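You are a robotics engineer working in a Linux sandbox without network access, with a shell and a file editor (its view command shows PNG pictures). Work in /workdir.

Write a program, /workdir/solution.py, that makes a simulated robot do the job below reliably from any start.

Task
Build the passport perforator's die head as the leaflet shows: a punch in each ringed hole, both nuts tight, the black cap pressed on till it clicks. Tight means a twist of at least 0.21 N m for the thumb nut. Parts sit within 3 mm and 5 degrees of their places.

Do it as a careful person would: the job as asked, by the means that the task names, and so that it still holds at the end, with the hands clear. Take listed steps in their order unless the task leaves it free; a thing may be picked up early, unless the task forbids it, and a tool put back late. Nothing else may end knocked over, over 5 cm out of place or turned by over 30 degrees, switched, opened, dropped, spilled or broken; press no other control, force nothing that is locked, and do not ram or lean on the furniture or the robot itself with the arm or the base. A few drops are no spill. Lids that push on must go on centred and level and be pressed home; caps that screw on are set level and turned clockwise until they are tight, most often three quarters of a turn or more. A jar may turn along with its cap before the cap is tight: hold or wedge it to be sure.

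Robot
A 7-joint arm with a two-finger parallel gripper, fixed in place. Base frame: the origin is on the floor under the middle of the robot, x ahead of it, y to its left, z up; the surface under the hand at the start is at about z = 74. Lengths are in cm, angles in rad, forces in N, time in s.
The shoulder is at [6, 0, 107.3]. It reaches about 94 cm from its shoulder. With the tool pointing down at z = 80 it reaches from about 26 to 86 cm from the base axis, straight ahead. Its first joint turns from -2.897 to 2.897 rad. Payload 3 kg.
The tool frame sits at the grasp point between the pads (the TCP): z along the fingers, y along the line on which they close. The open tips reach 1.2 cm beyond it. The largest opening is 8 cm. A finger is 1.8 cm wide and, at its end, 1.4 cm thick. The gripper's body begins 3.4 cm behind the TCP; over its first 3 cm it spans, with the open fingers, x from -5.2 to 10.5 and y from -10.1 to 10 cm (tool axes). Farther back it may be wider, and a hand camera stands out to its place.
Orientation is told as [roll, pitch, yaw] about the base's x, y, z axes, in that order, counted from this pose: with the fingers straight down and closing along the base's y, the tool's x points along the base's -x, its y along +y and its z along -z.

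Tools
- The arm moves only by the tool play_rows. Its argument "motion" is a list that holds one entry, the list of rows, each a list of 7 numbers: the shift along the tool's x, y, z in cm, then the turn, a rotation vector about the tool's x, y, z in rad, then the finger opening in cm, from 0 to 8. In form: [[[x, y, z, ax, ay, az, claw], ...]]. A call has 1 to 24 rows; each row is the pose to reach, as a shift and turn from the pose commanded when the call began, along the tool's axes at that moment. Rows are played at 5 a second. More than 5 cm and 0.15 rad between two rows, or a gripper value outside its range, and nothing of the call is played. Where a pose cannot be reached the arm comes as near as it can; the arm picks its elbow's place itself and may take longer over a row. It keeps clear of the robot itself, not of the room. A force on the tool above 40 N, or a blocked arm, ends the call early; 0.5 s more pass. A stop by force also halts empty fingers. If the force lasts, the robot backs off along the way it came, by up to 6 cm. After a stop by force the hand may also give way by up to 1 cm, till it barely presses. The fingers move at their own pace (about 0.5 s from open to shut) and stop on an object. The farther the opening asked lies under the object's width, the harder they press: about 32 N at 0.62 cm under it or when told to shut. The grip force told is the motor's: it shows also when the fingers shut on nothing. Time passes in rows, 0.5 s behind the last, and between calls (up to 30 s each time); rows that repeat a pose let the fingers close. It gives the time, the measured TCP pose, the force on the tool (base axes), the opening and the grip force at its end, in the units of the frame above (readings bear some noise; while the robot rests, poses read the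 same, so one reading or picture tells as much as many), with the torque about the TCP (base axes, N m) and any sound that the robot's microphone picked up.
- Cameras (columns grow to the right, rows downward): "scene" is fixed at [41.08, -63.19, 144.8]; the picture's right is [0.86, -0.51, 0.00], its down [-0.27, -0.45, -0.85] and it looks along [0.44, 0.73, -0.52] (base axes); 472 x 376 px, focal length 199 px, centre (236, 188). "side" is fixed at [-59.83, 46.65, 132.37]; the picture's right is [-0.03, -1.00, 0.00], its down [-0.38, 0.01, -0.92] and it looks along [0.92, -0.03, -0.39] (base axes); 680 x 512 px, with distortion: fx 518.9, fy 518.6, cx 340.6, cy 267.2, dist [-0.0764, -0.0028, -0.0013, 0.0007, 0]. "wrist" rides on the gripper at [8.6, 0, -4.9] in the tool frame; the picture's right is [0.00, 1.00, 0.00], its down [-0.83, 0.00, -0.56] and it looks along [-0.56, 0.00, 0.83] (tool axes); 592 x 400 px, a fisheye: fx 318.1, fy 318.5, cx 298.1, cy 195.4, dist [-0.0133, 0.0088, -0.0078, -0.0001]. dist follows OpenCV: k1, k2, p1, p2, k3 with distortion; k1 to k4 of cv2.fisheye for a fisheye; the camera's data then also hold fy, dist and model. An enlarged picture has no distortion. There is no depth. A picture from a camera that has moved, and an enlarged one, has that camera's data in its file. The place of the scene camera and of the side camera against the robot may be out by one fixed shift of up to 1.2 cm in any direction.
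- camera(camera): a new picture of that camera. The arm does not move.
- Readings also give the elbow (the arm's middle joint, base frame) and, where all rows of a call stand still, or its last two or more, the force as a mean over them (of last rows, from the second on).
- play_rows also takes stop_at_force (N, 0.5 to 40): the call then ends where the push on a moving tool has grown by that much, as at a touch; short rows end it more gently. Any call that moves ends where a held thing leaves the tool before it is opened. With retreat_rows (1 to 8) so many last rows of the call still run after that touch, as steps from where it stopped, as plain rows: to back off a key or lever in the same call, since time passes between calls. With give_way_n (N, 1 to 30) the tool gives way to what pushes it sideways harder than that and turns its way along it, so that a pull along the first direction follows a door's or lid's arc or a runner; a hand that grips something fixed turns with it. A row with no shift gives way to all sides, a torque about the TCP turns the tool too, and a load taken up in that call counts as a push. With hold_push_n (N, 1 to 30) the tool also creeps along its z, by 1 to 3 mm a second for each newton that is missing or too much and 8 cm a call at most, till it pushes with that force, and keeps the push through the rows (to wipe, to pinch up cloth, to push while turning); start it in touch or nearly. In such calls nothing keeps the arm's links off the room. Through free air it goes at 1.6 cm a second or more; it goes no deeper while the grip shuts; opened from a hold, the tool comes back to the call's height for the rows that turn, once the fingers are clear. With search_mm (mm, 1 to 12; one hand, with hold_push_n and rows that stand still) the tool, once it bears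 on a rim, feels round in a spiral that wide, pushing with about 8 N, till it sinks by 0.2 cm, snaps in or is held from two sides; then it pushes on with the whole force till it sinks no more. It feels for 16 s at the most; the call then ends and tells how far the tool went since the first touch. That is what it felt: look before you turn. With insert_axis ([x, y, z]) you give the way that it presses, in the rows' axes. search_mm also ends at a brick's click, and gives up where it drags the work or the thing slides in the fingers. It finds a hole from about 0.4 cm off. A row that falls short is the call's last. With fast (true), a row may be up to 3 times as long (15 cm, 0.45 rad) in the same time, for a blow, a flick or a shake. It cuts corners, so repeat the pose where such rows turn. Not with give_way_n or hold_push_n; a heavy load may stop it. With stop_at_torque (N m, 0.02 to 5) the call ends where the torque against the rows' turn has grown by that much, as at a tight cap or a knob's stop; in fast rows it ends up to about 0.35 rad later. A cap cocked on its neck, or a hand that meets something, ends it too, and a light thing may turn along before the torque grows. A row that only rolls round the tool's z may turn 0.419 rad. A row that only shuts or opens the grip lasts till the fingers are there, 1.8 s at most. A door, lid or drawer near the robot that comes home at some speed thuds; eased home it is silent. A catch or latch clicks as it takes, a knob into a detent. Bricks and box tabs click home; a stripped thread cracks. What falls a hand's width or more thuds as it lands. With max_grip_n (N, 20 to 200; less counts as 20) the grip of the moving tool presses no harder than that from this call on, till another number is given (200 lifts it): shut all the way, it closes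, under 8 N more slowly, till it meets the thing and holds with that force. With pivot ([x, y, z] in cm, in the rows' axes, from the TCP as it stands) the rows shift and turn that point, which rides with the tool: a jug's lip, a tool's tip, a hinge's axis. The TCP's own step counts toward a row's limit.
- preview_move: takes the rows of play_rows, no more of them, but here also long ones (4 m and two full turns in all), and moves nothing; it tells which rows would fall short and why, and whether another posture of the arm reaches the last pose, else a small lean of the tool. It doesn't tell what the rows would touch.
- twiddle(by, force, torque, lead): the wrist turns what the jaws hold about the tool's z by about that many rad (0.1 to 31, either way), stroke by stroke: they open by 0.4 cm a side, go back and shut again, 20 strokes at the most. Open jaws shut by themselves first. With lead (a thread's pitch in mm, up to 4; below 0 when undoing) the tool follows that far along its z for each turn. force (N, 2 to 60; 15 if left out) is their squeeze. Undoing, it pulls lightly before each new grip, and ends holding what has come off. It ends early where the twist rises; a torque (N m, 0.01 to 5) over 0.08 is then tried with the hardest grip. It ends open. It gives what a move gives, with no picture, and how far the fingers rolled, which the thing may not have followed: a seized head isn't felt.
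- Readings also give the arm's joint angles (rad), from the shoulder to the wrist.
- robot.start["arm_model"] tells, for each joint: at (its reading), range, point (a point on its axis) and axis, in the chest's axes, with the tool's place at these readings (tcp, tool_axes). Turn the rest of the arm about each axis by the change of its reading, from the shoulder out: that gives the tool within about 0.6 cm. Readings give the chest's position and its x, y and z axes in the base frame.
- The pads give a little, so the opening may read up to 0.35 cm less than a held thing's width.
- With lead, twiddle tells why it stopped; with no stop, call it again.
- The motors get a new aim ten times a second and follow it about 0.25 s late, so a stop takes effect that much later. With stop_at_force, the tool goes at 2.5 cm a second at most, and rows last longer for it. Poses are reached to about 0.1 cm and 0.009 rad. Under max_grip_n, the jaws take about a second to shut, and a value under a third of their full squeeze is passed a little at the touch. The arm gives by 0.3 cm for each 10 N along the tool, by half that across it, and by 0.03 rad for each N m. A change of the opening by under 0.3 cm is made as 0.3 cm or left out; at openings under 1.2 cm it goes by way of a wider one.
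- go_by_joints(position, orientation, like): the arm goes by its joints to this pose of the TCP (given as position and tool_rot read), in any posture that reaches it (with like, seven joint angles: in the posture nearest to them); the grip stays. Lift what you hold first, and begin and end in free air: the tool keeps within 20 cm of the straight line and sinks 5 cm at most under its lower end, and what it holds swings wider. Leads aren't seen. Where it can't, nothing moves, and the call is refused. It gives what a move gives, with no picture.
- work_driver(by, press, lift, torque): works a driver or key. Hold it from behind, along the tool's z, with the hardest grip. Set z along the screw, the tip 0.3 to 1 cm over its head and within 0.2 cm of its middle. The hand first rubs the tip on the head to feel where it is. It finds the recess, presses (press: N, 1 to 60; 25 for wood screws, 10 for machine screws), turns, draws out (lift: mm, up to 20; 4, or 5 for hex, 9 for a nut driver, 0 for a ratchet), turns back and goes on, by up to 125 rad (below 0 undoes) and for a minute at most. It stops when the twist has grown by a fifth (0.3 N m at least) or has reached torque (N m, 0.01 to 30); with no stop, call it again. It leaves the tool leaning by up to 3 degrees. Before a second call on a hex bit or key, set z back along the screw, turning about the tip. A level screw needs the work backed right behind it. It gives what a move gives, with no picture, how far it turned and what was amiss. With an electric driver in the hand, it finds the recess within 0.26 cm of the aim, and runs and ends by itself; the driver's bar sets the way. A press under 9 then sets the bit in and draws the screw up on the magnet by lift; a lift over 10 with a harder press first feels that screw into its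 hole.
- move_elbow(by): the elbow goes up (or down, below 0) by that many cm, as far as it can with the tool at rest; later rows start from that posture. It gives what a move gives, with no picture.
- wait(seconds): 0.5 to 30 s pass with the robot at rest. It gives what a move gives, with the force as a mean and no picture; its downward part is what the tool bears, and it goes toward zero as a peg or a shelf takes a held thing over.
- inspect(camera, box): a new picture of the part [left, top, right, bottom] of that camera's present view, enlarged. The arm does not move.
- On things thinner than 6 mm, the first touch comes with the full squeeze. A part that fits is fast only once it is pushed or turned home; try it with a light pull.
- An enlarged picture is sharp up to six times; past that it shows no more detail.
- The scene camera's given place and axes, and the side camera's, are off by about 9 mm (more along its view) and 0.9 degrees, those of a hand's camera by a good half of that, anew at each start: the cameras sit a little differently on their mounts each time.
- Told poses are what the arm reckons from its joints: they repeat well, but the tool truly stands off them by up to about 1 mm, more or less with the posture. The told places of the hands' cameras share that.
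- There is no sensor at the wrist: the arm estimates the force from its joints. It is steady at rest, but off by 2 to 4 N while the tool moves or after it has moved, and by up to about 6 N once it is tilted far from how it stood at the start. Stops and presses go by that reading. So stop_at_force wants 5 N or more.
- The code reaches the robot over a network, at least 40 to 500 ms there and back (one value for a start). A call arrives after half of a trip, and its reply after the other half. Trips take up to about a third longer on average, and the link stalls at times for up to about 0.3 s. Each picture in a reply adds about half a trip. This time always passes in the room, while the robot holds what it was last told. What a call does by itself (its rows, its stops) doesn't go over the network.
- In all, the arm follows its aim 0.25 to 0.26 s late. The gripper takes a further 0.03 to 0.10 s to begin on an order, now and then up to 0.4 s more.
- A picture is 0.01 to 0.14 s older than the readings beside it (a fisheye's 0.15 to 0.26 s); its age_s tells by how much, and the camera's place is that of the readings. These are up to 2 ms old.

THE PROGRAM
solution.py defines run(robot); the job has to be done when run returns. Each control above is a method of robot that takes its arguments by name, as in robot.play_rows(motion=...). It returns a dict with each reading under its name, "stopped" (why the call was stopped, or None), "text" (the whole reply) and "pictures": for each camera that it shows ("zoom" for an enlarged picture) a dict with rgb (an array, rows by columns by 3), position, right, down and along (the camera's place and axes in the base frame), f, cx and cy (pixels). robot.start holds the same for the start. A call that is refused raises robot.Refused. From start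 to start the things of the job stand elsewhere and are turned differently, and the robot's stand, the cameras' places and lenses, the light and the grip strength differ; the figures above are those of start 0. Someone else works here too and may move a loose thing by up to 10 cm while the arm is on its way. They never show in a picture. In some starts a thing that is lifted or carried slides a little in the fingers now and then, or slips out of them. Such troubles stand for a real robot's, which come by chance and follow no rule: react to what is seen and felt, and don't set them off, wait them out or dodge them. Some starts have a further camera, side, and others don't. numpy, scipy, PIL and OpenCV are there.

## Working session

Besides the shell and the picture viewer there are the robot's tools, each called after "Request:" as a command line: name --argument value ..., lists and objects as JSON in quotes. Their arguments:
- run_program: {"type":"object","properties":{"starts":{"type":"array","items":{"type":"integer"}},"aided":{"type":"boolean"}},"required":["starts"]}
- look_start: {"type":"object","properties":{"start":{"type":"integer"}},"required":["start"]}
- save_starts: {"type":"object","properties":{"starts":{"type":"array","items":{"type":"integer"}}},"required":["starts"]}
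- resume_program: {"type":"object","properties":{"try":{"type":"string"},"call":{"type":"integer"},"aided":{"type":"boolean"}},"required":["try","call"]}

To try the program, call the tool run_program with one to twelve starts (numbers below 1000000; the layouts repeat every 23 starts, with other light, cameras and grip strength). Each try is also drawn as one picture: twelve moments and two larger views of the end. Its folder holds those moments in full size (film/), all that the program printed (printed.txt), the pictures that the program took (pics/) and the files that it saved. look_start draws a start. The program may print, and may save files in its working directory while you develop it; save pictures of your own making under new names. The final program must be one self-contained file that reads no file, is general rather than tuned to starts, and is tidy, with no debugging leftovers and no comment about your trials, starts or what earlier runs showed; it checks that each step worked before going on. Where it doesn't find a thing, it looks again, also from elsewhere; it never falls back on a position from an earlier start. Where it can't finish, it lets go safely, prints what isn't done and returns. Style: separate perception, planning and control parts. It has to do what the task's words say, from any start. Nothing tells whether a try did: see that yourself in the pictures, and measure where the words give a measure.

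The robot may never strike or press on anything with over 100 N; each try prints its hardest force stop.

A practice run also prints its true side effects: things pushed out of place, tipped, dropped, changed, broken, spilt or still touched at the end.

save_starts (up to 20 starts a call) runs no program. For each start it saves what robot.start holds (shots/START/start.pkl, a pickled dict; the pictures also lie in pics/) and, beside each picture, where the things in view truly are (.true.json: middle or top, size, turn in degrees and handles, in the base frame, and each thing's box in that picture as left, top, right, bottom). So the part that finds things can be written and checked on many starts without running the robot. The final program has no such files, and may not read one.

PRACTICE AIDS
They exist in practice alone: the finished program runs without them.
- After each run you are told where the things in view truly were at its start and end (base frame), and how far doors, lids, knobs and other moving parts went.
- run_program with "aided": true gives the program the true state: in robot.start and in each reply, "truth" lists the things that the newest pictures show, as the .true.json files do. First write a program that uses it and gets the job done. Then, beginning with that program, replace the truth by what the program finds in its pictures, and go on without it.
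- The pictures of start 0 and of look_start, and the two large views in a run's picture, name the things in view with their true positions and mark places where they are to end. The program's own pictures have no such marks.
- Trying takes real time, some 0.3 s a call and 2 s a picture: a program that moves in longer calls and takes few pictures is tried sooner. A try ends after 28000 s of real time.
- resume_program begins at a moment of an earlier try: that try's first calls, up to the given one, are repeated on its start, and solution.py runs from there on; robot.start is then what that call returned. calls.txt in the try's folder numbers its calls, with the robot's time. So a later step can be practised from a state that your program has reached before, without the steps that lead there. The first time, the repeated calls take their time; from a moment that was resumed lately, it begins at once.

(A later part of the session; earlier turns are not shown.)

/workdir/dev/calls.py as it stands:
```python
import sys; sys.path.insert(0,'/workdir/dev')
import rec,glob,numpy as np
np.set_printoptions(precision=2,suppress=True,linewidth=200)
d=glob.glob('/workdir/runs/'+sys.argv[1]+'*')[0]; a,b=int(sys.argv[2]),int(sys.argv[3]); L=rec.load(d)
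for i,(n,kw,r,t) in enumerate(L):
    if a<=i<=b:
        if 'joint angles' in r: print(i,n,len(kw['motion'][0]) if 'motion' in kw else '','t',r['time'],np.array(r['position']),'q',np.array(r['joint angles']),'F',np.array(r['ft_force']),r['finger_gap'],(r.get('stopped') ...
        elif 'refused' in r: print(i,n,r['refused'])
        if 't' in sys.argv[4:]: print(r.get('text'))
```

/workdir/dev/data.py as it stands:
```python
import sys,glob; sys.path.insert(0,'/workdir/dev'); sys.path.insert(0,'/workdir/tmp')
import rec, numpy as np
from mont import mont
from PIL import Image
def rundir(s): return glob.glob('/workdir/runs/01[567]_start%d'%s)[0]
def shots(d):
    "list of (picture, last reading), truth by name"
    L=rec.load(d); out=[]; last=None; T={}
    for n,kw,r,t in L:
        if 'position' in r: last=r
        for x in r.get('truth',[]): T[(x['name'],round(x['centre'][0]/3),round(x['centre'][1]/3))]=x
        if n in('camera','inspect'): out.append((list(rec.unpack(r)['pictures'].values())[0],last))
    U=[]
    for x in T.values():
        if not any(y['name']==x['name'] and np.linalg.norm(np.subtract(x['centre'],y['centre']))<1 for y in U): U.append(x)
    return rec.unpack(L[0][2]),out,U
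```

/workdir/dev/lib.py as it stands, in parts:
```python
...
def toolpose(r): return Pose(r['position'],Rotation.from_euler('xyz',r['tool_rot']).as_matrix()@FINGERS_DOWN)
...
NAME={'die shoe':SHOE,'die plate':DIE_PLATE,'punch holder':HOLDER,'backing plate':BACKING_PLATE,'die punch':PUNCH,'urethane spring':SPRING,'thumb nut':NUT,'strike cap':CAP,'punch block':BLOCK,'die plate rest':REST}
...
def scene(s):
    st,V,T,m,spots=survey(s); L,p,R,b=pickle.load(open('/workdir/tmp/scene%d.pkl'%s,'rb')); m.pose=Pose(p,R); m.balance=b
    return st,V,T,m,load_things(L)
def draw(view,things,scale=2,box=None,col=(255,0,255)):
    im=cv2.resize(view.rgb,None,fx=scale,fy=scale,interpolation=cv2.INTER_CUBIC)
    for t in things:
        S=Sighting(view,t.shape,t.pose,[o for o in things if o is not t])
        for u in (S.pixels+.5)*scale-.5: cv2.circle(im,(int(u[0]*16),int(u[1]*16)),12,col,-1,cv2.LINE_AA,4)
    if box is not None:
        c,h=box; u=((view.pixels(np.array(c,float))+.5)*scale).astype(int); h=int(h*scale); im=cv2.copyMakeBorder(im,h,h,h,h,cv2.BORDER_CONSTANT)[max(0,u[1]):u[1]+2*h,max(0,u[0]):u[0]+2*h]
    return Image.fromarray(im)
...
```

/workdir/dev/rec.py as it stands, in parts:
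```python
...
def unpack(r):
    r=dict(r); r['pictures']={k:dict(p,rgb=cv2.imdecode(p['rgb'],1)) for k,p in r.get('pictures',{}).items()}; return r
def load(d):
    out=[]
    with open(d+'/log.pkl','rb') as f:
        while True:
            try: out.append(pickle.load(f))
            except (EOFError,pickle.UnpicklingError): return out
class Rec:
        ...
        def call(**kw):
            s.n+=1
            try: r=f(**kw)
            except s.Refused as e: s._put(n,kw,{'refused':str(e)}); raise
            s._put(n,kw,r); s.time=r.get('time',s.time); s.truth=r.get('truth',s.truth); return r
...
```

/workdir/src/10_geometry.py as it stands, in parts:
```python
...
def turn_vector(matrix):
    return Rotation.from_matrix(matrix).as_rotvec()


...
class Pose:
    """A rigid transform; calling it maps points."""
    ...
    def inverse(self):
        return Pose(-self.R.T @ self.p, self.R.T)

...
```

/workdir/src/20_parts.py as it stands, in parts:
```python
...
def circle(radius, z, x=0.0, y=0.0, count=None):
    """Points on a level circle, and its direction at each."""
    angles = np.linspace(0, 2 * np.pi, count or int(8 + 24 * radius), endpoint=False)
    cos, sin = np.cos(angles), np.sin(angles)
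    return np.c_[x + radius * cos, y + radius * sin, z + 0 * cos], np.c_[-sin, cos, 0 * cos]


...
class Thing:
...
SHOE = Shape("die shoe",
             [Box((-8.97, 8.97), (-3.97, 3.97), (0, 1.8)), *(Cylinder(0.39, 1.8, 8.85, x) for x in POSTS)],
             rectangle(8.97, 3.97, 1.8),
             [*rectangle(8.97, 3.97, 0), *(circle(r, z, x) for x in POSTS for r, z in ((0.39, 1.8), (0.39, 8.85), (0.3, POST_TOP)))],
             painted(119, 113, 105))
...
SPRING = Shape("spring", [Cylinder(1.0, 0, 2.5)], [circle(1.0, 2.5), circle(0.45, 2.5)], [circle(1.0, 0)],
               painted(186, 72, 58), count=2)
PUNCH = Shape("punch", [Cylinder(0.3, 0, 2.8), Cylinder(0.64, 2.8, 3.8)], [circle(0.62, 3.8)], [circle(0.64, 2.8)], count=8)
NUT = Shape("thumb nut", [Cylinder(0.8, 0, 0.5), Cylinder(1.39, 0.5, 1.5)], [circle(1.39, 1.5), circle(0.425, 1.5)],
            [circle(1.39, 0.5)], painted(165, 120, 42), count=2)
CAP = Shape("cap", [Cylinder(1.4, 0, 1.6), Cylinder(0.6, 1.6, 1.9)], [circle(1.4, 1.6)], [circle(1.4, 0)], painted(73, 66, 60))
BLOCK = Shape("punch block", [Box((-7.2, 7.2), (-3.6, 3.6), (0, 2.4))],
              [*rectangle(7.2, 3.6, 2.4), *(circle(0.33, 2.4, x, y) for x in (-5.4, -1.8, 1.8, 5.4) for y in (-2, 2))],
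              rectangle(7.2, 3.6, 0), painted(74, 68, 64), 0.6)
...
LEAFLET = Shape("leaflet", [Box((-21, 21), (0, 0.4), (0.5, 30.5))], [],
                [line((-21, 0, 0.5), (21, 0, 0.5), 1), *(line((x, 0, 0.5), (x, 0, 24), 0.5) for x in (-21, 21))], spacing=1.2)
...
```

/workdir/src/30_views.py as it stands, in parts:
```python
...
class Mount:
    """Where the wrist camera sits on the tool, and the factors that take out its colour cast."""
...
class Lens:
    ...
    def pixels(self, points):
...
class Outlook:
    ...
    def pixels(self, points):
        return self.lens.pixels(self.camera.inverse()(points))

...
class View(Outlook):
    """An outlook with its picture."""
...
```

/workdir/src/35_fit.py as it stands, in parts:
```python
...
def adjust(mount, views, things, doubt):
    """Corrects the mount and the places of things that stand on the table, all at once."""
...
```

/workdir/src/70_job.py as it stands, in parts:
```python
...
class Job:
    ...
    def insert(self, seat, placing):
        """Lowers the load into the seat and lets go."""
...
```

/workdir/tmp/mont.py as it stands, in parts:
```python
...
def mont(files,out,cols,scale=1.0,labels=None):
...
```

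```bash
cd /workdir; tr(){ cut -c1-180 runs/$1/trace.txt | awk -v a=$2 -v b=$3 '$1>=a && $1<=b'; }; cat > dev/tr.sh <<'E'
#!/bin/bash
# tr.sh run from to [width]
cut -c1-${4:-175} /workdir/runs/$1/trace.txt | awk -v a=$2 -v b=$3 '$1>=a && $1<=b' | sed -e 's/  */ /g' -e 's/\[ /[/g' -e 's/ \]/]/g' -e 's/-0\. /0 /g' -e 's/0\. /0 /g' -e 's/-0\.\]/0]/g' -e 's/0\.\]/0]/g' -e 's/\([^0-9]\)0\./\1./g'
E
chmod +x dev/tr.sh; dev/tr.sh 020_start2 265 326; python dev/calls.py 020_start4 0 12
```

```text
 266 442.8 lined [.03 .01 .07] [-.01 .01 .05]
 267 446.2 feel e [0 .03 .27] stopped in row 12: the force on the tool changed b
 267 446.2 > release 4.00
 268 447.3 fingers 2.6 2.58
 269 448.5 > confirm backing plate[0 0 6.9] backing plate@[49.82 37.41 81.14]
 270 448.5 fit stack .54 d [.02 .03 -.04] [0 0 0] err [.11 .12 -.04]
 270 448.5 stack die shoe [49.81 37.43 73.96] .565 err [.11 .12 -.04]
 270 448.5 fit backing plate .66 d [.02 0 -.02] [0 0 0] err [.14 .02 -.08]
 270 448.5 > fill thumb nut[-7. 0 8.25]
 270 448.5 > pick thumb nut@[58.55 32.72 74.] .
 272 456.5 went [58.52 32.66 81.38]/[2.1 -.15 0] e [-.06 0 -.07] q [.36 1.94 -.11 -1.53]
 273 456.5 fit thumb nut .73 d [-.07 -.01 0] [0 0 0] err [-.02 .01 .05]
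 273 456.5 chk cap .84 d [-.14 -.02 0] [0 0 0] err 
 275 460.5 feel e [.03 .02 .05] 
 276 462.5 feel e [-.01 -.03 -.01] 
 277 463.6 fingers .0 2.75
 278 465.1 > sight thumb nut[-7. 0 8.25]
 280 469.3 swung
 280 469.3 went [43.91 33.64 86.06]/[2.31 -.15 0] e [.03 .05 .01] q [.04 2.36 .27 -1.84]
 282 469.3 fit thumb nut .30 d [-.09 -.08 .09] [.01 .01 0] err [-.1 .01 .11]
 282 469.3 fit stack .54 d [-.15 .07 -.07] [0 0 0] err [-.05 .21 -.07]
 282 469.3 stack die shoe [49.65 37.5 73.93] .568 err [-.05 .21 -.07]
 282 469.3 stack die shoe [49.64 37.49 73.94] .565 err [-.06 .2 -.07]
 282 469.3 = drop .00 [43.36 33.61 82.17]/[0 0 .22] grip [.15 .1 1.39]/[2.09 -.07 .13]
 282 469.3 > insert thumb nut[-7. 0 8.25] drop .00 [43.36 33.61 82.17]/[0 0 .22]
 285 473.5 lined [.01 .04 .23] [.04 0 -.02]
 286 475.2 feel e [-.02 0 .89] stopped in row 5: the force on the tool changed by
 286 475.2 > wiggle
 288 481.4 feel e [0 -.02 .89] stopped in row 3: the force on the tool changed by
 288 481.4 > wiggle
 290 487.5 feel e [.02 0 .89] stopped in row 3: the force on the tool changed by
 290 487.5 > wiggle
 292 493.7 feel e [.05 -.02 .87] stopped in row 3: the force on the tool changed by
 292 493.7 > wiggle
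 293 498.5 MISHAP the thumb nut doesn't go home
 293 498.5 > recover None
 294 499.6 > fill thumb nut[-7. 0 8.25]
 294 499.6 > sight thumb nut[-7. 0 8.25]
 295 501.3 went [43.56 33.69 85.9]/[2.32 -.14 -.01] e [.01 .01 -.03] q [.07 2.38 .24 -1.81]
 297 501.3 fit thumb nut .32 d [.01 -.02 .05] [-.01 -.01 0] err [-.03 -.05 .09]
 297 501.3 fit stack .33 d [.06 .25 -.21] [0 0 .02] err [-.02 .45 -.21]
 297 501.3 stack die shoe [49.7 37.74 73.79] .583 err [-.02 .45 -.21]
 297 501.3 stack die shoe [49.69 37.76 73.78] .565 err [-.02 .47 -.24]
 297 501.3 = drop .00 [41.21 32.95 81.89]/[0 0 .23] grip [.17 .1 1.34]/[2.09 -.07 .14]
 297 501.3 > insert thumb nut[-7. 0 8.25] drop .00 [41.21 32.95 81.89]/[0 0 .23]
 300 505.6 lined [-.01 -.01 .27] [.04 .01 -.01]
 301 507.6 feel e [.01 0 0] 
 301 507.6 > release 4.00
 302 508.5 fingers 3.8 3.74
 303 509.7 > confirm thumb nut[-7. 0 8.25] thumb nut@[41.25 32.96 81.82]
 304 509.7 fit stack .05 d [-.13 .36 .12] [0 0 -.03] err [-.14 .81 .12]
 304 509.7 fit thumb nut .01 d [.02 -.01 -.87] [0 0 0] err [4.27 1.71 7.1]
 304 509.7 MISHAP the thumb nut isn't in its seat [49.68 37.76 78.16]
 304 509.7 > recover [49.68 37.76 78.16]
 305 511.2 fingers 4.74 4.76
 306 512.2 > look_round [49.68 37.76 78.16]
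 307 516.9 went [51.56 37.95 93.72]/[-2.57 .45 0] e [3.19 1.03 -.04] q [.14 2.34 -.42 -2.66]
 309 521.2 went [53.22 35.74 93.51]/[2.22 .2 0] e [1.66 .48 -.05] q [-.1 2.04 -.23 -1.37]
 311 525.4 went [47.4 35.32 93.38]/[.72 .15 0] e [.78 .2 0] q [-.23 2.1 .07 -.06]
 313 529.5 went [48.33 39.32 93.7]/[-.69 .25 0] e [.34 .16 .01] q [-.28 2.05 .42 1.1]
 314 529.5 fit stack .06 d [-.38 -.3 -.12] [0 0 -.04] err [-.39 .16 -.12]
 314 529.5 fit cap .78 d [-.01 .01 0] [0 0 0] err 
 314 529.5 fit thumb nut -.01 d [.14 0 0] [0 0 0] err [4.39 1.72 7.97]
 314 529.5 scene 20 missing [] die shoe@[49.69 37.76 73.78]T.1 punch block@[67.17 24.78 74.] cap@[49.25 23.72 74.] leaflet@[57.11 50.35 74.]T.5 plate rest@[28.44 5
 314 529.5 > fill thumb nut[-7. 0 8.25]
 314 529.5 > pick thumb nut@[65.42 14.96 74.] .
 316 539.3 swung
 316 539.3 went [65.58 14.98 81.45]/[-1.57 0 0] e [.16 .02 0] q [-.02 1.97 .02 1.81]
 317 539.3 fit thumb nut .73 d [.11 -.07 0] [0 0 0] err [.12 0 .05]
 319 543.2 feel e [0 0 -.01] 
 320 545.1 feel e [.04 .03 .05] 
 321 546.1 fingers .0 2.73
 322 547.7 > sight thumb nut[-7. 0 8.25]
 323 551.5 went [42.03 33.33 85.87]/[-1.16 0 0] e [.06 .06 .09] q [.14 2.43 -.07 1.96]
 325 551.5 fit thumb nut .75 d [.1 .11 .09] [-.01 0 0] err [.11 0 .09]
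 325 551.5 fit stack .04 d [-.39 -.45 .14] [0 0 -.01] err [-.4 0 .14]
 325 551.5 MISHAP the stack isn't in its place [49.68 37.76 78.16]
 325 551.5 > recover [49.68 37.76 78.16]
 326 553.7 > look_round [49.68 37.76 78.16]
0 start  t 0.0 [17.35 44.51 98.32] q [ 1.32 -0.14  0.    2.48  0.    0.8   1.32] F [0. 0. 0.] 7.99 
2 go_by_joints  t 2.9 [ 41.12  23.   104.54] q [ 0.59 -0.21 -0.01  2.33 -0.    1.27  0.  ] F [ 1.2  2.6 -1.3] 7.99 
4 go_by_joints  t 5.3 [ 30.46  34.11 104.52] q [ 0.92 -0.21  0.03  2.33  0.01  1.26 -0.01] F [-1.8  0.5  0.9] 7.99 
6 go_by_joints  t 7.0 [ 16.43  40.63 104.54] q [ 1.28 -0.21  0.04  2.33  0.01  1.27 -0.01] F [ 1.7  1.8 -0.8] 7.99 
8 go_by_joints  t 8.9 [  0.95  41.68 104.56] q [ 1.71 -0.21 -0.02  2.33 -0.    1.27  0.01] F [ 1.3 -0.2 -1.4] 7.99 
10 go_by_joints it found no way there; nothing moved
11 play_rows 2 t 10.3 [  1.01  41.67 104.55] q [ 1.71 -0.21 -0.02  2.33 -0.    1.27  0.  ] F [ 1.3 -0.2 -1.5] 7.99 
```

```bash
cd /workdir && dev/tr.sh 020_start15 40 181 | grep -v "chk\|stack"
```

```text
 41 80.3 went [20.31 41.26 81.41]/[1.95 0 -.02] e [.06 .08 -.04] q [-.24 2.61 .13 -.8]
 42 80.3 fit die plate .83 d [-.07 .02 .13] [-.01 .02 0] err [-.05 .14 .14]
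 44 84.2 feel e [.02 .04 0] 
 45 86.3 feel e [.04 .01 .06] 
 46 87.3 fingers .0 5.58
 47 88.7 > sight die plate[0 0 1.8]
 48 92.1 MISHAP the arm was stopped on its way (stopped in row 15: the held thing left the tool; the commanded pose is now the measured one)
 48 92.1 > recover None
 49 93.2 fingers 1.0 .99
 50 94.2 > look_round [51.76 37.1 87.81]
 51 98.8 went [50.47 36.32 93.78]/[-2.6 .45 0] e [.05 .02 .02] q [-.25 2.42 -.19 -2.81]
 54 104.7 swung
 54 104.7 went [53.57 34.61 93.62]/[2.18 .2 0] e [.02 .07 .06] q [.01 2.05 -.28 -1.32]
 56 108.7 went [48.57 34.49 93.34]/[.68 .15 0] e [-.04 -.06 -.04] q [-.07 2.09 .02 -.02]
 58 112.7 went [50.07 38.52 93.63]/[-.71 .25 0] e [-.04 -.03 -.06] q [-.18 2.03 .39 1.12]
 59 112.7 fit punch holder .54 d [.05 .08 .09] [0 -.01 0] err [.12 .15 .19]
 59 112.7 fit punch .50 d [-.03 .06 0] [0 0 0] err [.04 .06 0]
 59 112.7 fit punch -.01 d [-.13 .1 0] [0 0 0] err [-6.29 .69 1.4]
 59 112.7 scene 20 missing [] die shoe@[47.48 35.05 74.16] punch block@[74.31 17.75 74.] spring@[51.64 8.55 74.] spring@[57.53 15.22 74.] cap@[62.64 12.79 74.] l
 59 112.7 > fill die plate[0 0 1.8]
 59 112.7 > pick die plate@[54.4 40.21 74.22] .
 61 125.1 went [55.87 38.87 81.88]/[2.4 .3 .01] e [-.01 0 .01] q [.05 1.89 -.54 -1.27]
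 62 125.1 fit die plate .71 d [-.08 .07 -.06] [0 0 0] err [-.08 .08 .16]
 64 129.5 feel e [.01 .04 .04] 
 65 131.5 feel e [0 -.01 -.05] 
 66 133.0 fingers .0 5.58
 67 134.5 > sight die plate[0 0 1.8]
 68 136.6 went [52.24 36.04 86.2]/[2.2 .15 .01] e [-.08 -.01 .01] q [.14 2.06 -.32 -1.27]
 69 136.6 fit die plate .40 d [-.04 .01 .01] [0 0 0] err [-.1 .12 .18]
 69 136.6 = drop .45 [47.37 35.12 75.91]/[0 0 2.2] grip [-2.27 0 1.11]/[0 -.14 0]
 69 136.6 > insert die plate[0 0 1.8] drop .45 [47.37 35.12 75.91]/[0 0 2.2]
 74 142.2 lined [.03 -.03 -.04] [0 .01 0]
 76 150.0 feel e [0 .04 .03] 
 76 150.0 > release 6.75
 77 151.0 fingers 6.6 6.6
 78 152.4 > confirm die plate[0 0 1.8] die plate@[47.38 35.14 76.34]
 79 152.4 fit die plate .71 d [.01 -.01 .02] [0 0 0] err [-.04 .2 .15]
 79 152.4 > fill spring[-7. 0 2.4]
 79 152.4 > pick spring@[57.53 15.22 74.] .
 80 156.9 went [57.44 15.19 82.28]/[1.83 0 0] e [-.09 -.03 -.02] q [.08 2.27 -.07 -1.49]
 81 156.9 fit spring .92 d [-.05 .26 0] [0 0 0] err [-.03 .28 .05]
 83 162.2 feel e [.01 -.02 .01] 
 84 164.2 feel e [.02 0 -.01] 
 85 165.2 fingers .0 1.9
 86 166.7 > sight spring[-7. 0 2.4]
 87 169.3 went [51.54 29.49 87.08]/[2.11 0 0] e [-.05 .02 .04] q [.24 2.25 -.13 -1.45]
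 89 169.3 fit spring .59 d [.06 -.11 .21] [-.01 0 0] err [-.12 .17 .25]
 89 169.3 = drop 1.80 [51.53 29.49 76.54]/[0 0 .29] grip [.13 .03 2.08]/[1.83 0 .01]
 89 169.3 > insert spring[-7. 0 2.4] drop 1.80 [51.53 29.49 76.54]/[0 0 .29]
 92 172.9 lined [0 -.02 .3] [.01 .01 .04]
 94 179.2 feel e [.05 .02 -.02] 
 94 179.2 > release 4.80
 95 180.2 fingers 3.0 3.03
 96 181.7 > confirm spring[-7. 0 2.4] spring@[51.58 29.51 78.27]
 97 181.7 fit spring .75 d [0 -.01 0] [0 0 0] err [.01 .11 .23]
 97 181.7 > fill spring[7. 0 2.4]
 97 181.7 > pick spring@[51.64 8.55 74.] .
 98 186.1 went [51.5 8.51 82.33]/[1.83 0 0] e [-.14 -.04 .03] q [.08 2.52 -.06 -1.61]
 99 186.1 fit spring -.00 d [.12 .04 0] [0 0 0] err [1.66 -7.31 .05]
 99 186.1 MISHAP things have moved round the spring [51.64 8.55 75.25]
 99 186.1 > recover [51.64 8.55 75.25]
 100 187.3 fingers 4.029999999999999 4.01
 101 188.6 > look_round [51.64 8.55 75.25]
 102 193.2 went [50.05 8.53 93.76]/[-3.1 .45 0] e [-.03 .05 0] q [.02 2.79 -.61 -2.49]
 104 197.4 went [52.07 5.48 93.56]/[1.69 .2 0] e [.07 .03 0] q [.17 2.49 -.29 -1.3]
 106 201.4 went [47.66 7.86 93.37]/[.18 .15 0] e [0 .05 -.01] q [.2 2.52 .02 -.01]
 108 205.4 went [50.87 10.58 93.67]/[-1.22 .24 0] e [-.01 -.03 -.02] q [.2 2.47 .35 1.12]
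 109 205.4 fit spring .01 d [.16 .07 0] [0 0 0] err [1.7 -7.28 .05]
 109 205.4 fit cap .76 d [.02 .06 0] [0 0 0] err 
 109 205.4 fit thumb nut .72 d [.02 .05 0] [0 0 0] err [.03 .05 .05]
 109 205.4 fit punch .53 d [.02 -.07 0] [0 0 0] err [.06 -.01 0]
 109 205.4 fit punch .53 d [-.03 .03 0] [0 0 0] err [.04 .1 0]
 109 205.4 fit punch .48 d [.01 .02 0] [0 0 0] err [.01 .04 0]
 109 205.4 scene 20 missing [] die shoe@[47.49 34.84 74.3] punch block@[74.31 17.75 74.] cap@[62.66 12.85 74.] leaflet@[67.23 39.13 74.]T.5 punch holder@[39.22 24.
 109 205.4 > fill spring[7. 0 2.4]
 109 205.4 > pick spring@[50.1 15.9 74.] .
 110 213.2 went [50.12 15.93 82.35]/[.26 0 0] e [.02 .03 .05] q [.22 2.5 -.15 .2]
 111 213.2 fit spring .87 d [.23 .06 0] [0 0 0] err [.23 .06 .05]
 113 218.3 feel e [.01 .03 0] 
 114 220.3 feel e [-.07 .03 -.01] 
 115 221.3 fingers .0 1.9
 116 222.7 > sight spring[7. 0 2.4]
 118 227.9 MISHAP the arm was stopped (the held thing left the tool; the commanded pose is now the measured one)
 118 227.9 > recover None
 119 228.9 fingers 1.0 .99
 120 229.9 > look_round [43.29 40.53 87.17]
 121 234.4 went [41.47 41.73 93.71]/[-.57 .24 0] e [.03 .01 .02] q [-.04 2.17 .33 1.15]
 123 238.4 went [40.57 37.59 93.36]/[.82 .14 0] e [.02 .04 -.02] q [.05 2.23 -.01 .01]
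 125 242.4 went [45.41 38.23 93.55]/[2.33 .2 0] e [-.03 -.03 -.01] q [.07 2.19 -.3 -1.3]
 127 246.6 went [42.11 39.53 93.77]/[-2.45 .45 0] e [.03 -.01 .01] q [.18 2.52 -.53 -2.56]
 128 246.6 fit punch holder .58 d [-.03 .02 .05] [0 0 0] err [.09 .17 .24]
 128 246.6 fit plate rest .74 d [0 .07 0] [0 0 0] err 
 128 246.6 scene 20 missing [] die shoe@[47.48 35.05 74.24] punch block@[74.31 17.75 74.] cap@[62.66 12.85 74.] leaflet@[67.23 39.13 74.]T.5 punch holder@[39.19 24.
 128 246.6 > fill spring[7. 0 2.4]
 128 246.6 > pick spring@[32.34 37.81 75.] .
 130 257.9 swung
 130 257.9 went [31.53 35.81 81.64]/[-1.95 .37 0] e [-.03 -.03 .08] q [.21 2.76 -.3 -3.21]
 131 257.9 fit spring .83 d [-.07 -.17 0] [0 0 -.01] err [-.1 -.12 .1]
 133 262.0 feel e [-.01 -.01 -.02] 
 134 263.8 feel e [-.01 .01 -.02] 
 135 264.8 fingers .0 1.8
 136 266.2 > sight spring[7. 0 2.4]
 136 266.2 = None grip [1.77 .02 1.27]/[0 1.2 -.01]
 136 266.2 > set_aside
 138 270.1 swung
 138 270.1 went [28.29 34.72 81.7]/[-1.61 .37 0] e [.02 0 .01] q [0 2.63 -1.4 -2.6]
 139 274.9 feel e [.04 .02 .01] 
 139 274.9 > release 6.00
 140 275.9 fingers 3.0 2.99
 141 277.3 > pick spring@[28.36 36.83 75.] .
 142 279.3 went [28.3 34.72 81.6]/[-1.6 .37 -.01] e [.02 .01 .04] q [.03 2.64 -1.34 -2.66]
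 143 279.3 fit spring .79 d [.02 .04 0] [0 0 .01] err [.04 -.08 .1]
 145 283.4 feel e [-.03 .03 0] 
 146 285.4 feel e [-.03 .05 .02] 
 147 286.5 fingers .0 1.77
 148 288.0 > sight spring[7. 0 2.4]
 148 288.0 = None grip [1.72 .03 1.29]/[0 1.2 0]
 148 288.0 > set_aside
 149 289.7 went [28.66 34.48 81.53]/[-1.61 .37 0] e [.03 -.03 -.05] q [-.03 2.66 -1.27 -2.72]
 150 294.8 feel e [-.01 -.05 .1] stopped in row 21: the force on the tool changed b
 150 294.8 > release 6.00
 151 295.8 fingers 3.0 2.99
 152 297.3 > pick spring@[28.76 36.58 75.] .
 153 299.3 went [28.65 34.48 81.56]/[-1.62 .37 0] e [-.01 .02 0] q [-.02 2.65 -1.3 -2.69]
 154 299.3 fit spring .79 d [-.03 -.02 0] [0 0 -.01] err [-.03 -.09 .1]
 156 303.4 feel e [.04 .02 .02] 
 157 305.4 feel e [-.04 -.06 -.04] 
 158 306.4 fingers .0 1.77
 159 307.9 > sight spring[7. 0 2.4]
 159 307.9 = None grip [1.84 .03 1.28]/[0 1.2 0]
 159 307.9 > set_aside
 160 309.6 went [28.95 34.15 81.68]/[-1.63 .37 0] e [-.03 -.01 0] q [-.04 2.66 -1.29 -2.69]
 161 314.4 feel e [.02 -.01 -.02] 
 161 314.4 > release 6.00
 162 315.4 fingers 3.0 2.99
 163 316.8 > pick spring@[29.16 36.33 75.] .
 164 318.8 went [29. 34.2 81.58]/[-1.63 .37 0] e [-.03 -.02 .02] q [-.05 2.66 -1.28 -2.7]
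 165 318.8 fit spring .79 d [-.03 -.06 0] [0 0 0] err [.06 -.07 .1]
 167 322.9 feel e [.03 .02 -.02] 
 168 324.7 feel e [.01 0 -.03] 
 169 325.7 fingers .0 1.77
 170 327.1 > sight spring[7. 0 2.4]
 170 327.1 = None grip [1.78 -.01 1.26]/[0 1.2 -.01]
 170 327.1 > set_aside
 171 328.9 went [29.37 33.99 81.67]/[-1.64 .37 0] e [-.04 .02 -.01] q [.04 2.65 -1.32 -2.68]
 172 333.8 feel e [.04 .03 -.01] 
 172 333.8 > release 6.00
 173 334.8 fingers 3.0 2.99
 174 336.4 MISHAP no grasp of the spring suits its seat
 174 336.4 > recover None
 175 337.2 fingers 3.99 3.98
 176 338.5 > fill spring[7. 0 2.4]
 176 338.5 > pick spring@[29.55 36.08 75.] .
 176 338.5 MISHAP there is no free way
 176 338.5 > recover None
 177 340.0 fingers 4.98 4.96
 178 341.1 > fill spring[7. 0 2.4]
 178 341.1 > pick spring@[29.55 36.08 75.] .
 178 341.1 MISHAP there is no free way
 178 341.1 > recover None
 179 342.6 fingers 5.96 5.98
 180 343.6 > fill spring[7. 0 2.4]
 180 343.6 > pick spring@[29.55 36.08 75.] .
 180 343.6 MISHAP there is no free way
```

```bash
cd /workdir && dev/tr.sh 020_start16 254 290 | grep -v "chk\|stack\|went"; echo; dev/tr.sh 020_start17 268 293 | grep -v "chk"; python dev/calls.py 020_start17 280 317 | grep -i stopped;  python dev/calls.py 020_start15 48 48 t
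```

```text
 255 455.4 feel e [-.05 -.02 0] 
 255 455.4 > release 4.00
 256 456.5 fingers 2.3 2.3
 257 457.9 > confirm punch[4.2 1.8 -1.8] punch@[33.73 43.16 77.72]
 258 457.9 fit punch .40 d [.01 .01 -.01] [0 0 0] err [-.05 .09 .04]
 258 457.9 > fill backing plate[0 0 6.9]
 258 457.9 > pick backing plate@[28.42 77.16 75.12] .
 260 464.6 fit backing plate .72 d [-.05 -.02 .03] [.01 0 0] err [-.15 -.02 -.09]
 262 470.6 feel e [.05 .03 .01] 
 263 472.7 feel e [.02 .01 0] 
 264 473.9 fingers .0 .0
 264 473.9 MISHAP the fingers didn't shut on the backing plate [28.45 77.08 75.91]
 264 473.9 > recover [28.45 77.08 75.91]
 265 474.8 fingers 1.0 .99
 266 476.6 > look_round [28.45 77.08 75.91]
 268 482.4 swung
 275 497.4 swung
 276 497.4 fit backing plate .03 d [-.13 .61 .53] [-.18 -.17 .02] err [-5.31 -2.87 .75]
 276 497.4 fit plate rest .68 d [.02 .01 0] [0 0 0] err 
 276 497.4 scene 20 missing [] die shoe@[38.28 42.53 74.1]T.1 punch block@[63.6 28.35 74.] cap@[48.35 52.43 74.] leaflet@[53.68 53.79 74.]T.5 plate rest@[24.71 6
 276 497.4 > fill backing plate[0 0 6.9]
 276 497.4 > pick backing plate@[33.34 80.69 74.96] .
 278 514.0 fit backing plate .71 d [.03 .04 0] [.01 0 0] err [-.05 .06 .03]
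 281 533.3 swung
 282 533.3 fit backing plate .60 d [0 -.08 -.1] [.03 .01 0] err [-.05 -.05 -.07]
 284 544.9 feel e [-.06 .01 -.07] 
 285 546.8 feel e [.05 -.01 .03] 
 286 547.9 fingers .0 1.54
 287 549.5 > sight backing plate[0 0 6.9]
 290 561.1 swung

 268 441.2 went [38.31 54.78 86.65]/[-.47 0 0] e [0 .09 -.1] q [-.02 1.89 .01 1.51]
 269 441.2 fit backing plate .56 d [-.06 -.06 .04] [-.01 .01 0] err [.14 -.12 .05]
 269 441.2 fit stack .63 d [.06 .03 .07] [0 0 -.01] err [.09 -.12 .07]
 269 441.2 stack die shoe [35.1 51.68 74.07] 2.327 err [.09 -.12 .07]
 269 441.2 stack die shoe [35.1 51.67 74.09] 2.325 err [.1 -.13 .08]
 269 441.2 = drop .00 [35.1 51.67 80.97]/[0 0 2.33] grip [.07 -.04 1.97]/[-2.81 0 -.02]
 269 441.2 > insert backing plate[0 0 6.9] drop .00 [35.1 51.67 80.97]/[0 0 2.33]
 274 446.8 lined [-.05 .03 .05] [.03 -.03 -.03]
 275 450.2 feel e [.05 -.05 .1] stopped in row 12: the force on the tool passed it
 275 450.2 > release 4.00
 276 451.2 fingers 2.6 2.58
 277 452.4 > confirm backing plate[0 0 6.9] backing plate@[35.13 51.64 81.02]
 278 452.4 fit stack .71 d [-.01 0 .11] [0 0 .02] err [.09 -.03 .11]
 278 452.4 stack die shoe [35.1 51.67 74.11] 2.340 err [.09 -.03 .11]
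 278 452.4 fit backing plate .71 d [-.01 .01 .02] [-.01 0 0] err [.1 -.11 .08]
 278 452.4 > fill thumb nut[-7. 0 8.25]
 278 452.4 > pick thumb nut@[29.04 40.65 74.] .
 279 455.7 went [29.04 40.62 81.45]/[.26 0 0] e [0 -.03 0] q [.09 2.5 -.07 .84]
 280 455.7 fit thumb nut .30 d [.1 -.07 0] [0 0 0] err [.24 -.12 .05]
 282 459.5 feel e [-.02 -.05 .03] 
 283 461.5 feel e [0 .01 -.02] 
 284 462.5 fingers .0 2.69
 285 463.9 > sight thumb nut[-7. 0 8.25]
 286 466.7 went [39.92 46.66 86.09]/[.16 0 -.01] e [.02 .03 -.04] q [.05 2.12 -.05 .81]
 288 466.7 fit thumb nut .24 d [-.05 -.04 .12] [-.01 -.01 0] err [.16 -.09 .13]
 288 466.7 fit thumb nut .24 d [-.08 -.05 .15] [-.01 -.01 0] err [.13 -.09 .16]
 288 466.7 MISHAP the thumb nut doesn't show in the fingers
 288 466.7 > recover None
 289 468.2 > fill thumb nut[-7. 0 8.25]
 289 468.2 > sight thumb nut[-7. 0 8.25]
 290 469.8 went [39.9 46.65 86.14]/[.16 0 -.01] e [0 .02 .01] q [.06 2.12 -.05 .81]
 292 469.8 fit thumb nut .24 d [-.04 -.04 .13] [0 -.01 0] err [.14 -.1 .09]
 292 469.8 fit thumb nut .24 d [-.08 -.05 .15] [-.01 -.01 0] err [.11 -.1 .11]
 292 469.8 MISHAP the thumb nut doesn't show in the fingers
 292 469.8 > recover None
 293 471.2 > fill thumb nut[-7. 0 8.25]
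 293 471.2 > sight thumb nut[-7. 0 8.25]
48 play_rows 17 t 92.1 [51.76 37.1  87.81] q [ 1.05  0.42 -0.37  2.07  0.24  0.68 -1.68] F [0.8 0.2 0.4] 0.0 stopped in row 15: the held thing left the tool; the commanded pose is
time: 92.1
position: [51.76, 37.1, 87.81]
tool_rot: [-0.004, 0.0, 2.205]
ft_force: [0.8, 0.2, 0.4]
wrist_torque: [-0.04, 0.04, 0.05]
finger_gap: 0.0
finger_force: 17.0
joint angles: [1.047, 0.419, -0.372, 2.073, 0.236, 0.684, -1.682]
elbow: [18.5, 15.69, 133.0]
joints allow a turn about the tool's z of: [4.189, -2.793]
chest position: [0.02, -0.01, 107.29]
chest axes: [[1.0, -0.0002, 0.0], [0.0002, 1.0, 0.0], [0.0, 0.0, 1.0]]
stopped in row 15: the held thing left the tool; the commanded pose is now the measured one
```

```bash
cd /workdir && ls runs/020_start15/pics | head -5; cat > dev/pic.py <<'E'
"pic.py run call[,call...] [scale]: montage of the pictures of those calls with the fits made on them -> tmp/a.png"
import sys; sys.path.insert(0,'/workdir/dev')
from lib import *
d=glob.glob('/workdir/runs/'+sys.argv[1]+'*')[0]; L=rec.load(d); calls=[int(c) for c in sys.argv[2].split(',')]; scale=float(sys.argv[3]) if len(sys.argv)>3 else 1
S={s.name:s for s in list(NAME.values())+[LEAFLET]}; F=[]
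with open(d+'/fits.pkl','rb') as f:
    while True:
        try: F.append(pickle.load(f))
        except EOFError: break
st=rec.unpack(L[1][2]); m=Mount(toolpose(L[0][2]),st['pictures']['wrist']); ims=[]
for c in calls:
    last=[r for n,kw,r,t in L[:c] if 'position' in r][-1]; p=list(rec.unpack(L[c][2])['pictures'].values())[0]; v=View(p,toolpose(last),last['finger_gap'],m); T=[]
    for f in F:
        if c in f['views'] and f['shape'] in S and 'n' not in sys.argv[4:]: m.pose=Pose(*f['mount'][:2]); T.append(Thing(S[f['shape']],Pose(*f['pose'])))
    ims.append(draw(v,T,scale))
mont(ims,'/workdir/tmp/a.png',2 if len(ims)>1 else 1,1,[str(c) for c in calls])
E
cat tmp/mont.py; python dev/pic.py 020_start17 287,288
```

```text
000_scene.json
000_scene.png
000_side.json
000_side.png
000_wrist.json
import sys
from PIL import Image, ImageDraw
def mont(files,out,cols,scale=1.0,labels=None):
    ims=[Image.open(f).convert('RGB') if isinstance(f,str) else f for f in files]
    ims=[i.resize((int(i.width*scale),int(i.height*scale)),Image.LANCZOS) for i in ims]
    w=max(i.width for i in ims);h=max(i.height for i in ims)
    rows=(len(ims)+cols-1)//cols
    M=Image.new('RGB',(w*cols,h*rows))
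    for k,i in enumerate(ims):
        M.paste(i,((k%cols)*w,(k//cols)*h))
        ImageDraw.Draw(M).text(((k%cols)*w+3,(k//cols)*h+3),str(labels[k] if labels else k),fill=(255,255,0))
    M.save(out)
if __name__=='__main__':
    mont(sys.argv[4:],sys.argv[1],int(sys.argv[2]),float(sys.argv[3]),[f.split('/')[-1] for f in sys.argv[4:]])
```

View /workdir/tmp/a.png

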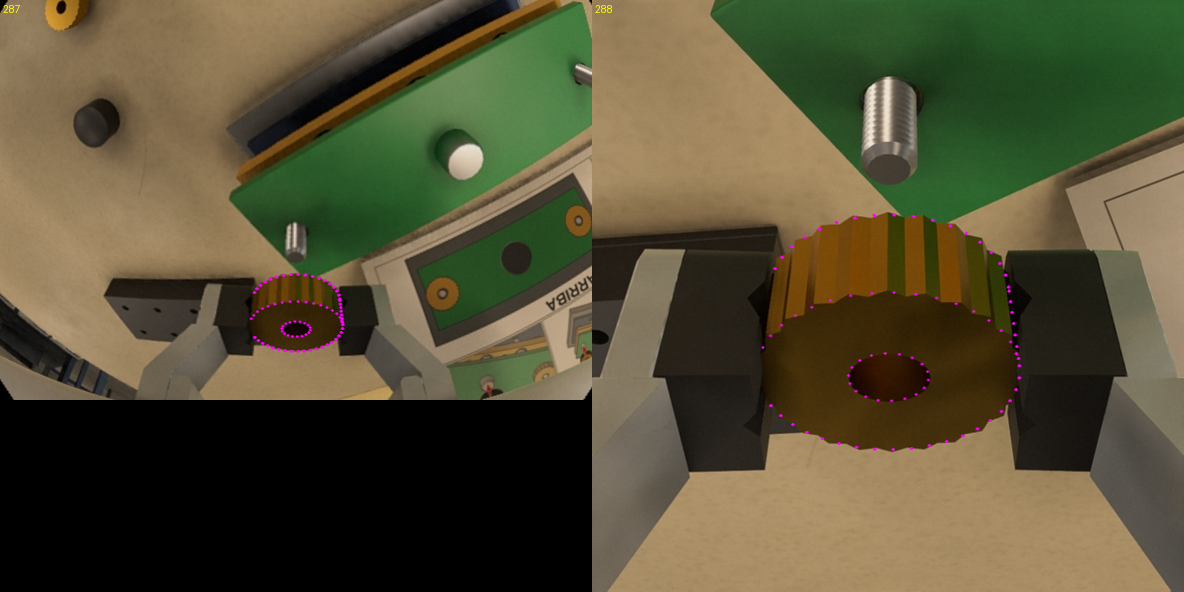

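```bash
cd /workdir && dev/tr.sh 020_start17 300 312 | grep -v "chk"; grep -n "force\|stop" runs/020_start17/calls.txt | tail -5 | cut -c1-200; python dev/calls.py 020_start17 275 275 t;  python dev/calls.py 020_start17 273 276
```

```text
 300 476.8 fit thumb nut .24 d [-.04 -.04 .13] [-.01 -.01 0] err [.07 -.13 .09]
 300 476.8 fit thumb nut .24 d [-.09 -.05 .15] [-.01 -.01 0] err [.03 -.13 .11]
 300 476.8 MISHAP the thumb nut doesn't show in the fingers
 300 476.8 > recover None
 301 478.3 > fill thumb nut[-7. 0 8.25]
 301 478.3 > sight thumb nut[-7. 0 8.25]
 302 480.3 went [39.94 46.62 86.12]/[.16 0 -.01] e [.04 -.01 -.01] q [.06 2.12 -.05 .81]
 304 480.3 fit thumb nut .28 d [-.04 -.04 .13] [-.01 -.01 0] err [.18 -.13 .07]
 304 480.3 fit stack .61 d [.08 -.06 .08] [0 0 .02] err [.18 -.08 .08]
 304 480.3 stack die shoe [35.17 51.61 74.08] 2.350 err [.18 -.08 .08]
 304 480.3 stack die shoe [35.17 51.61 74.1] 2.330 err [.17 -.09 .07]
 305 483.0 went [39.74 46.56 85.86]/[.17 .01 -.01] e [-.01 .04 -.02] q [.06 2.12 -.04 .8]
 307 483.0 fit thumb nut .23 d [-.03 -.01 .02] [0 0 0] err [.15 -.09 .13]
 307 483.0 fit thumb nut .23 d [-.05 -.01 .03] [0 .01 0] err [.14 -.09 .13]
 307 483.0 MISHAP the thumb nut doesn't show in the fingers
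 307 483.0 > recover None
 308 484.9 > fill thumb nut[-7. 0 8.25]
 308 484.9 > sight thumb nut[-7. 0 8.25]
 309 487.0 went [39.76 46.5 85.9]/[.17 .01 0] e [.01 -.02 .02] q [.07 2.13 -.03 .79]
 311 487.0 fit thumb nut .27 d [-.03 -.01 .02] [0 0 0] err [.07 -.15 .16]
 311 487.0 fit stack .13 d [.18 .27 .07] [0 0 .04] err [.34 .17 .07]
 311 487.0 MISHAP the stack isn't in its place [35.19 51.6 78.45]
 311 487.0 > recover None
 312 489.0 > set_aside
275 play_rows 12 t 450.2 [35.18 51.62 82.99] q [ 1.08  0.49 -0.02  2.07  0.01  0.56  1.54] F [ 1.3  0.5 -4.4] 1.59 stopped in row 12: the force on the tool passed its limit at 40 N (the
time: 450.2
position: [35.18, 51.62, 82.99]
tool_rot: [0.019, -0.007, -0.485]
ft_force: [1.3, 0.5, -4.4]
wrist_torque: [0.2, 0.14, 0.02]
finger_gap: 1.59
finger_force: 22.5
joint angles: [1.079, 0.494, -0.021, 2.072, 0.005, 0.557, 1.541]
elbow: [16.69, 19.51, 131.18]
joints allow a turn about the tool's z of: [1.222, -5.76]
chest position: [0.01, -0.0, 107.28]
chest axes: [[1.0, 0.0, 0.0], [0.0, 1.0, 0.0], [0.0, 0.0, 1.0]]
stops so far: 1, the hardest at 40 N
stopped in row 12: the force on the tool passed its limit at 40 N (the readings are from after the stop); the commanded pose is now the measured one
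273 play_rows 2 t 445.8 [35.1  51.68 85.43] q [ 1.08  0.44 -0.02  2.08  0.    0.6   1.53] F [-0.1  0.5 -3.6] 1.56 
274 play_rows 2 t 446.8 [35.11 51.68 85.39] q [ 1.08  0.44 -0.02  2.08  0.01  0.6   1.54] F [ 0.   2.2 -2.9] 1.56 
275 play_rows 12 t 450.2 [35.18 51.62 82.99] q [ 1.08  0.49 -0.02  2.07  0.01  0.56  1.54] F [ 1.3  0.5 -4.4] 1.59 stopped in row 12: the force on the tool passed its limit at 40 N (the
276 play_rows 1 t 451.2 [35.18 51.63 83.01] q [ 1.08  0.49 -0.02  2.07  0.01  0.56  1.54] F [ 0.  -1.6 -0.8] 2.58 
```

```bash
cd /workdir && export OMP_NUM_THREADS=1 && cat > tmp/t15.py <<'E'
import sys; sys.path.insert(0,'/workdir/dev')
from lib import *
ims=[]
for s in (15,2):
    st,V,T,m,K=scene(s); med=np.median([v.rgb for v in V[:24]],axis=0).astype(np.uint8)
    im=cv2.resize(med[250:400,60:230],None,fx=4,fy=4,interpolation=cv2.INTER_CUBIC); im=(255*(im/255.)**.6).astype(np.uint8)
    for x in(-.9,.9):
      for y in(-4,-4.9,-5.45):
        for z in(-.6,1.2):
            u=(V[0].pixels(V[0].tool([x,y,z]))-[60,250]+.5)*4-.5; cv2.circle(im,(int(u[0]),int(u[1])),2,(255,0,255),-1)
    ims.append(Image.fromarray(im))
mont(ims,'tmp/a.png',2)
E
python tmp/t15.py
```

```text
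(no output)
```

View /workdir/tmp/a.png

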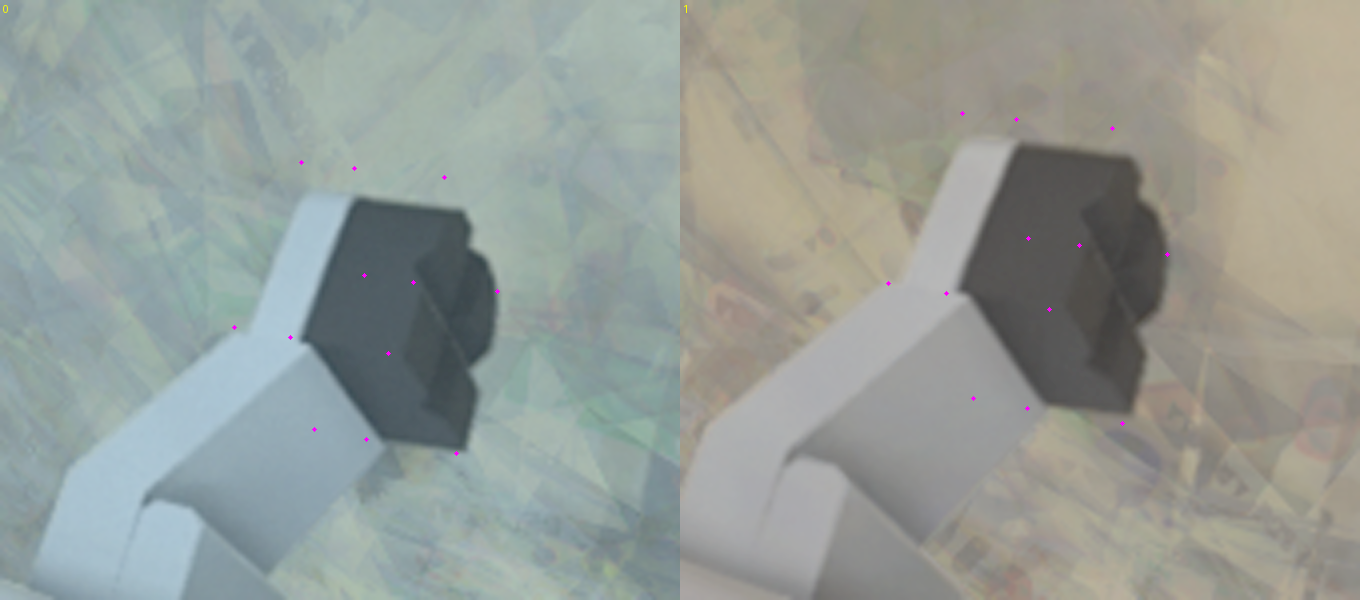

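```bash
cd /workdir && export OMP_NUM_THREADS=1 OPENBLAS_NUM_THREADS=1 && cat > tmp/t16.py <<'E'
import sys; sys.path.insert(0,'/workdir/dev')
from lib import *
cv2.setNumThreads(1)
out={}
for s in map(int,sys.argv[2:]):
    st,V,T,m,K=scene(s); A=m.pose; th=[t for t in K if t.shape in(SHOE,BLOCK,SPRING,CAP,NUT,PUNCH)]
    for _ in range(2): adjust(m,V,th,np.array([.3,.3,.3,.005,.005,.005]))
    B=m.pose; d=A.inverse()@B
    med=np.median([v.rgb for v in V[:24]],axis=0).astype(np.uint8)
    out[s]=(A.p,A.R,B.p,B.R,med,V[0].gap,st['pictures']['wrist']|{'rgb':med})
    print(s,len(V),B.p-A.p,turn_vector(B.R@A.R.T),flush=True)
pickle.dump(out,open(sys.argv[1],'wb'))
E
python tmp/t16.py tmp/f1.pkl 0 1 2 3 4 5 6 7 8 9 10 > tmp/o1 & python tmp/t16.py tmp/f2.pkl 11 12 13 14 15 16 17 18 19 20 21 22 > tmp/o2; wait; cat tmp/o1 tmp/o2
```

```text
0 28 [ 0.055 -0.12   0.018] [-0.002 -0.001 -0.001]
1 28 [ 0.128 -0.068  0.105] [-0.001 -0.004 -0.001]
2 28 [ 0.016 -0.159 -0.001] [-0.003 -0.    -0.002]
3 29 [ 0.017 -0.096  0.024] [-0.002 -0.001 -0.001]
4 29 [ 0.003 -0.027 -0.007] [-0.     0.    -0.001]
5 28 [ 0.023 -0.088  0.005] [-0.001 -0.001 -0.002]
6 28 [ 0.118 -0.124  0.044] [-0.001 -0.003 -0.002]
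7 28 [ 0.068 -0.102 -0.004] [-0.001 -0.001 -0.002]
8 28 [ 0.061 -0.142  0.065] [-0.002 -0.002 -0.002]
9 28 [ 0.061 -0.108  0.031] [-0.001 -0.002 -0.002]
10 28 [-0.008 -0.207 -0.011] [-0.004  0.    -0.002]
11 28 [ 0.083 -0.094  0.035] [-0.002 -0.002 -0.001]
12 28 [ 0.046 -0.144  0.009] [-0.003 -0.001 -0.001]
13 28 [ 0.092 -0.135  0.081] [-0.003 -0.003 -0.002]
14 28 [ 0.082 -0.181  0.099] [-0.003 -0.003 -0.002]
15 28 [ 0.079 -0.131  0.059] [-0.002 -0.002 -0.002]
16 28 [ 0.093 -0.128  0.086] [-0.003 -0.003 -0.001]
17 28 [ 0.102 -0.059  0.112] [-0.002 -0.003 -0.   ]
18 28 [ 0.032 -0.132  0.048] [-0.002 -0.001 -0.002]
19 29 [ 0.057 -0.093  0.014] [-0.002 -0.001 -0.001]
20 28 [ 0.084 -0.104  0.038] [-0.002 -0.002 -0.001]
21 28 [ 0.037 -0.19   0.013] [-0.004 -0.001 -0.002]
22 29 [ 0.079 -0.037  0.07 ] [-0.001 -0.002  0.   ]
```

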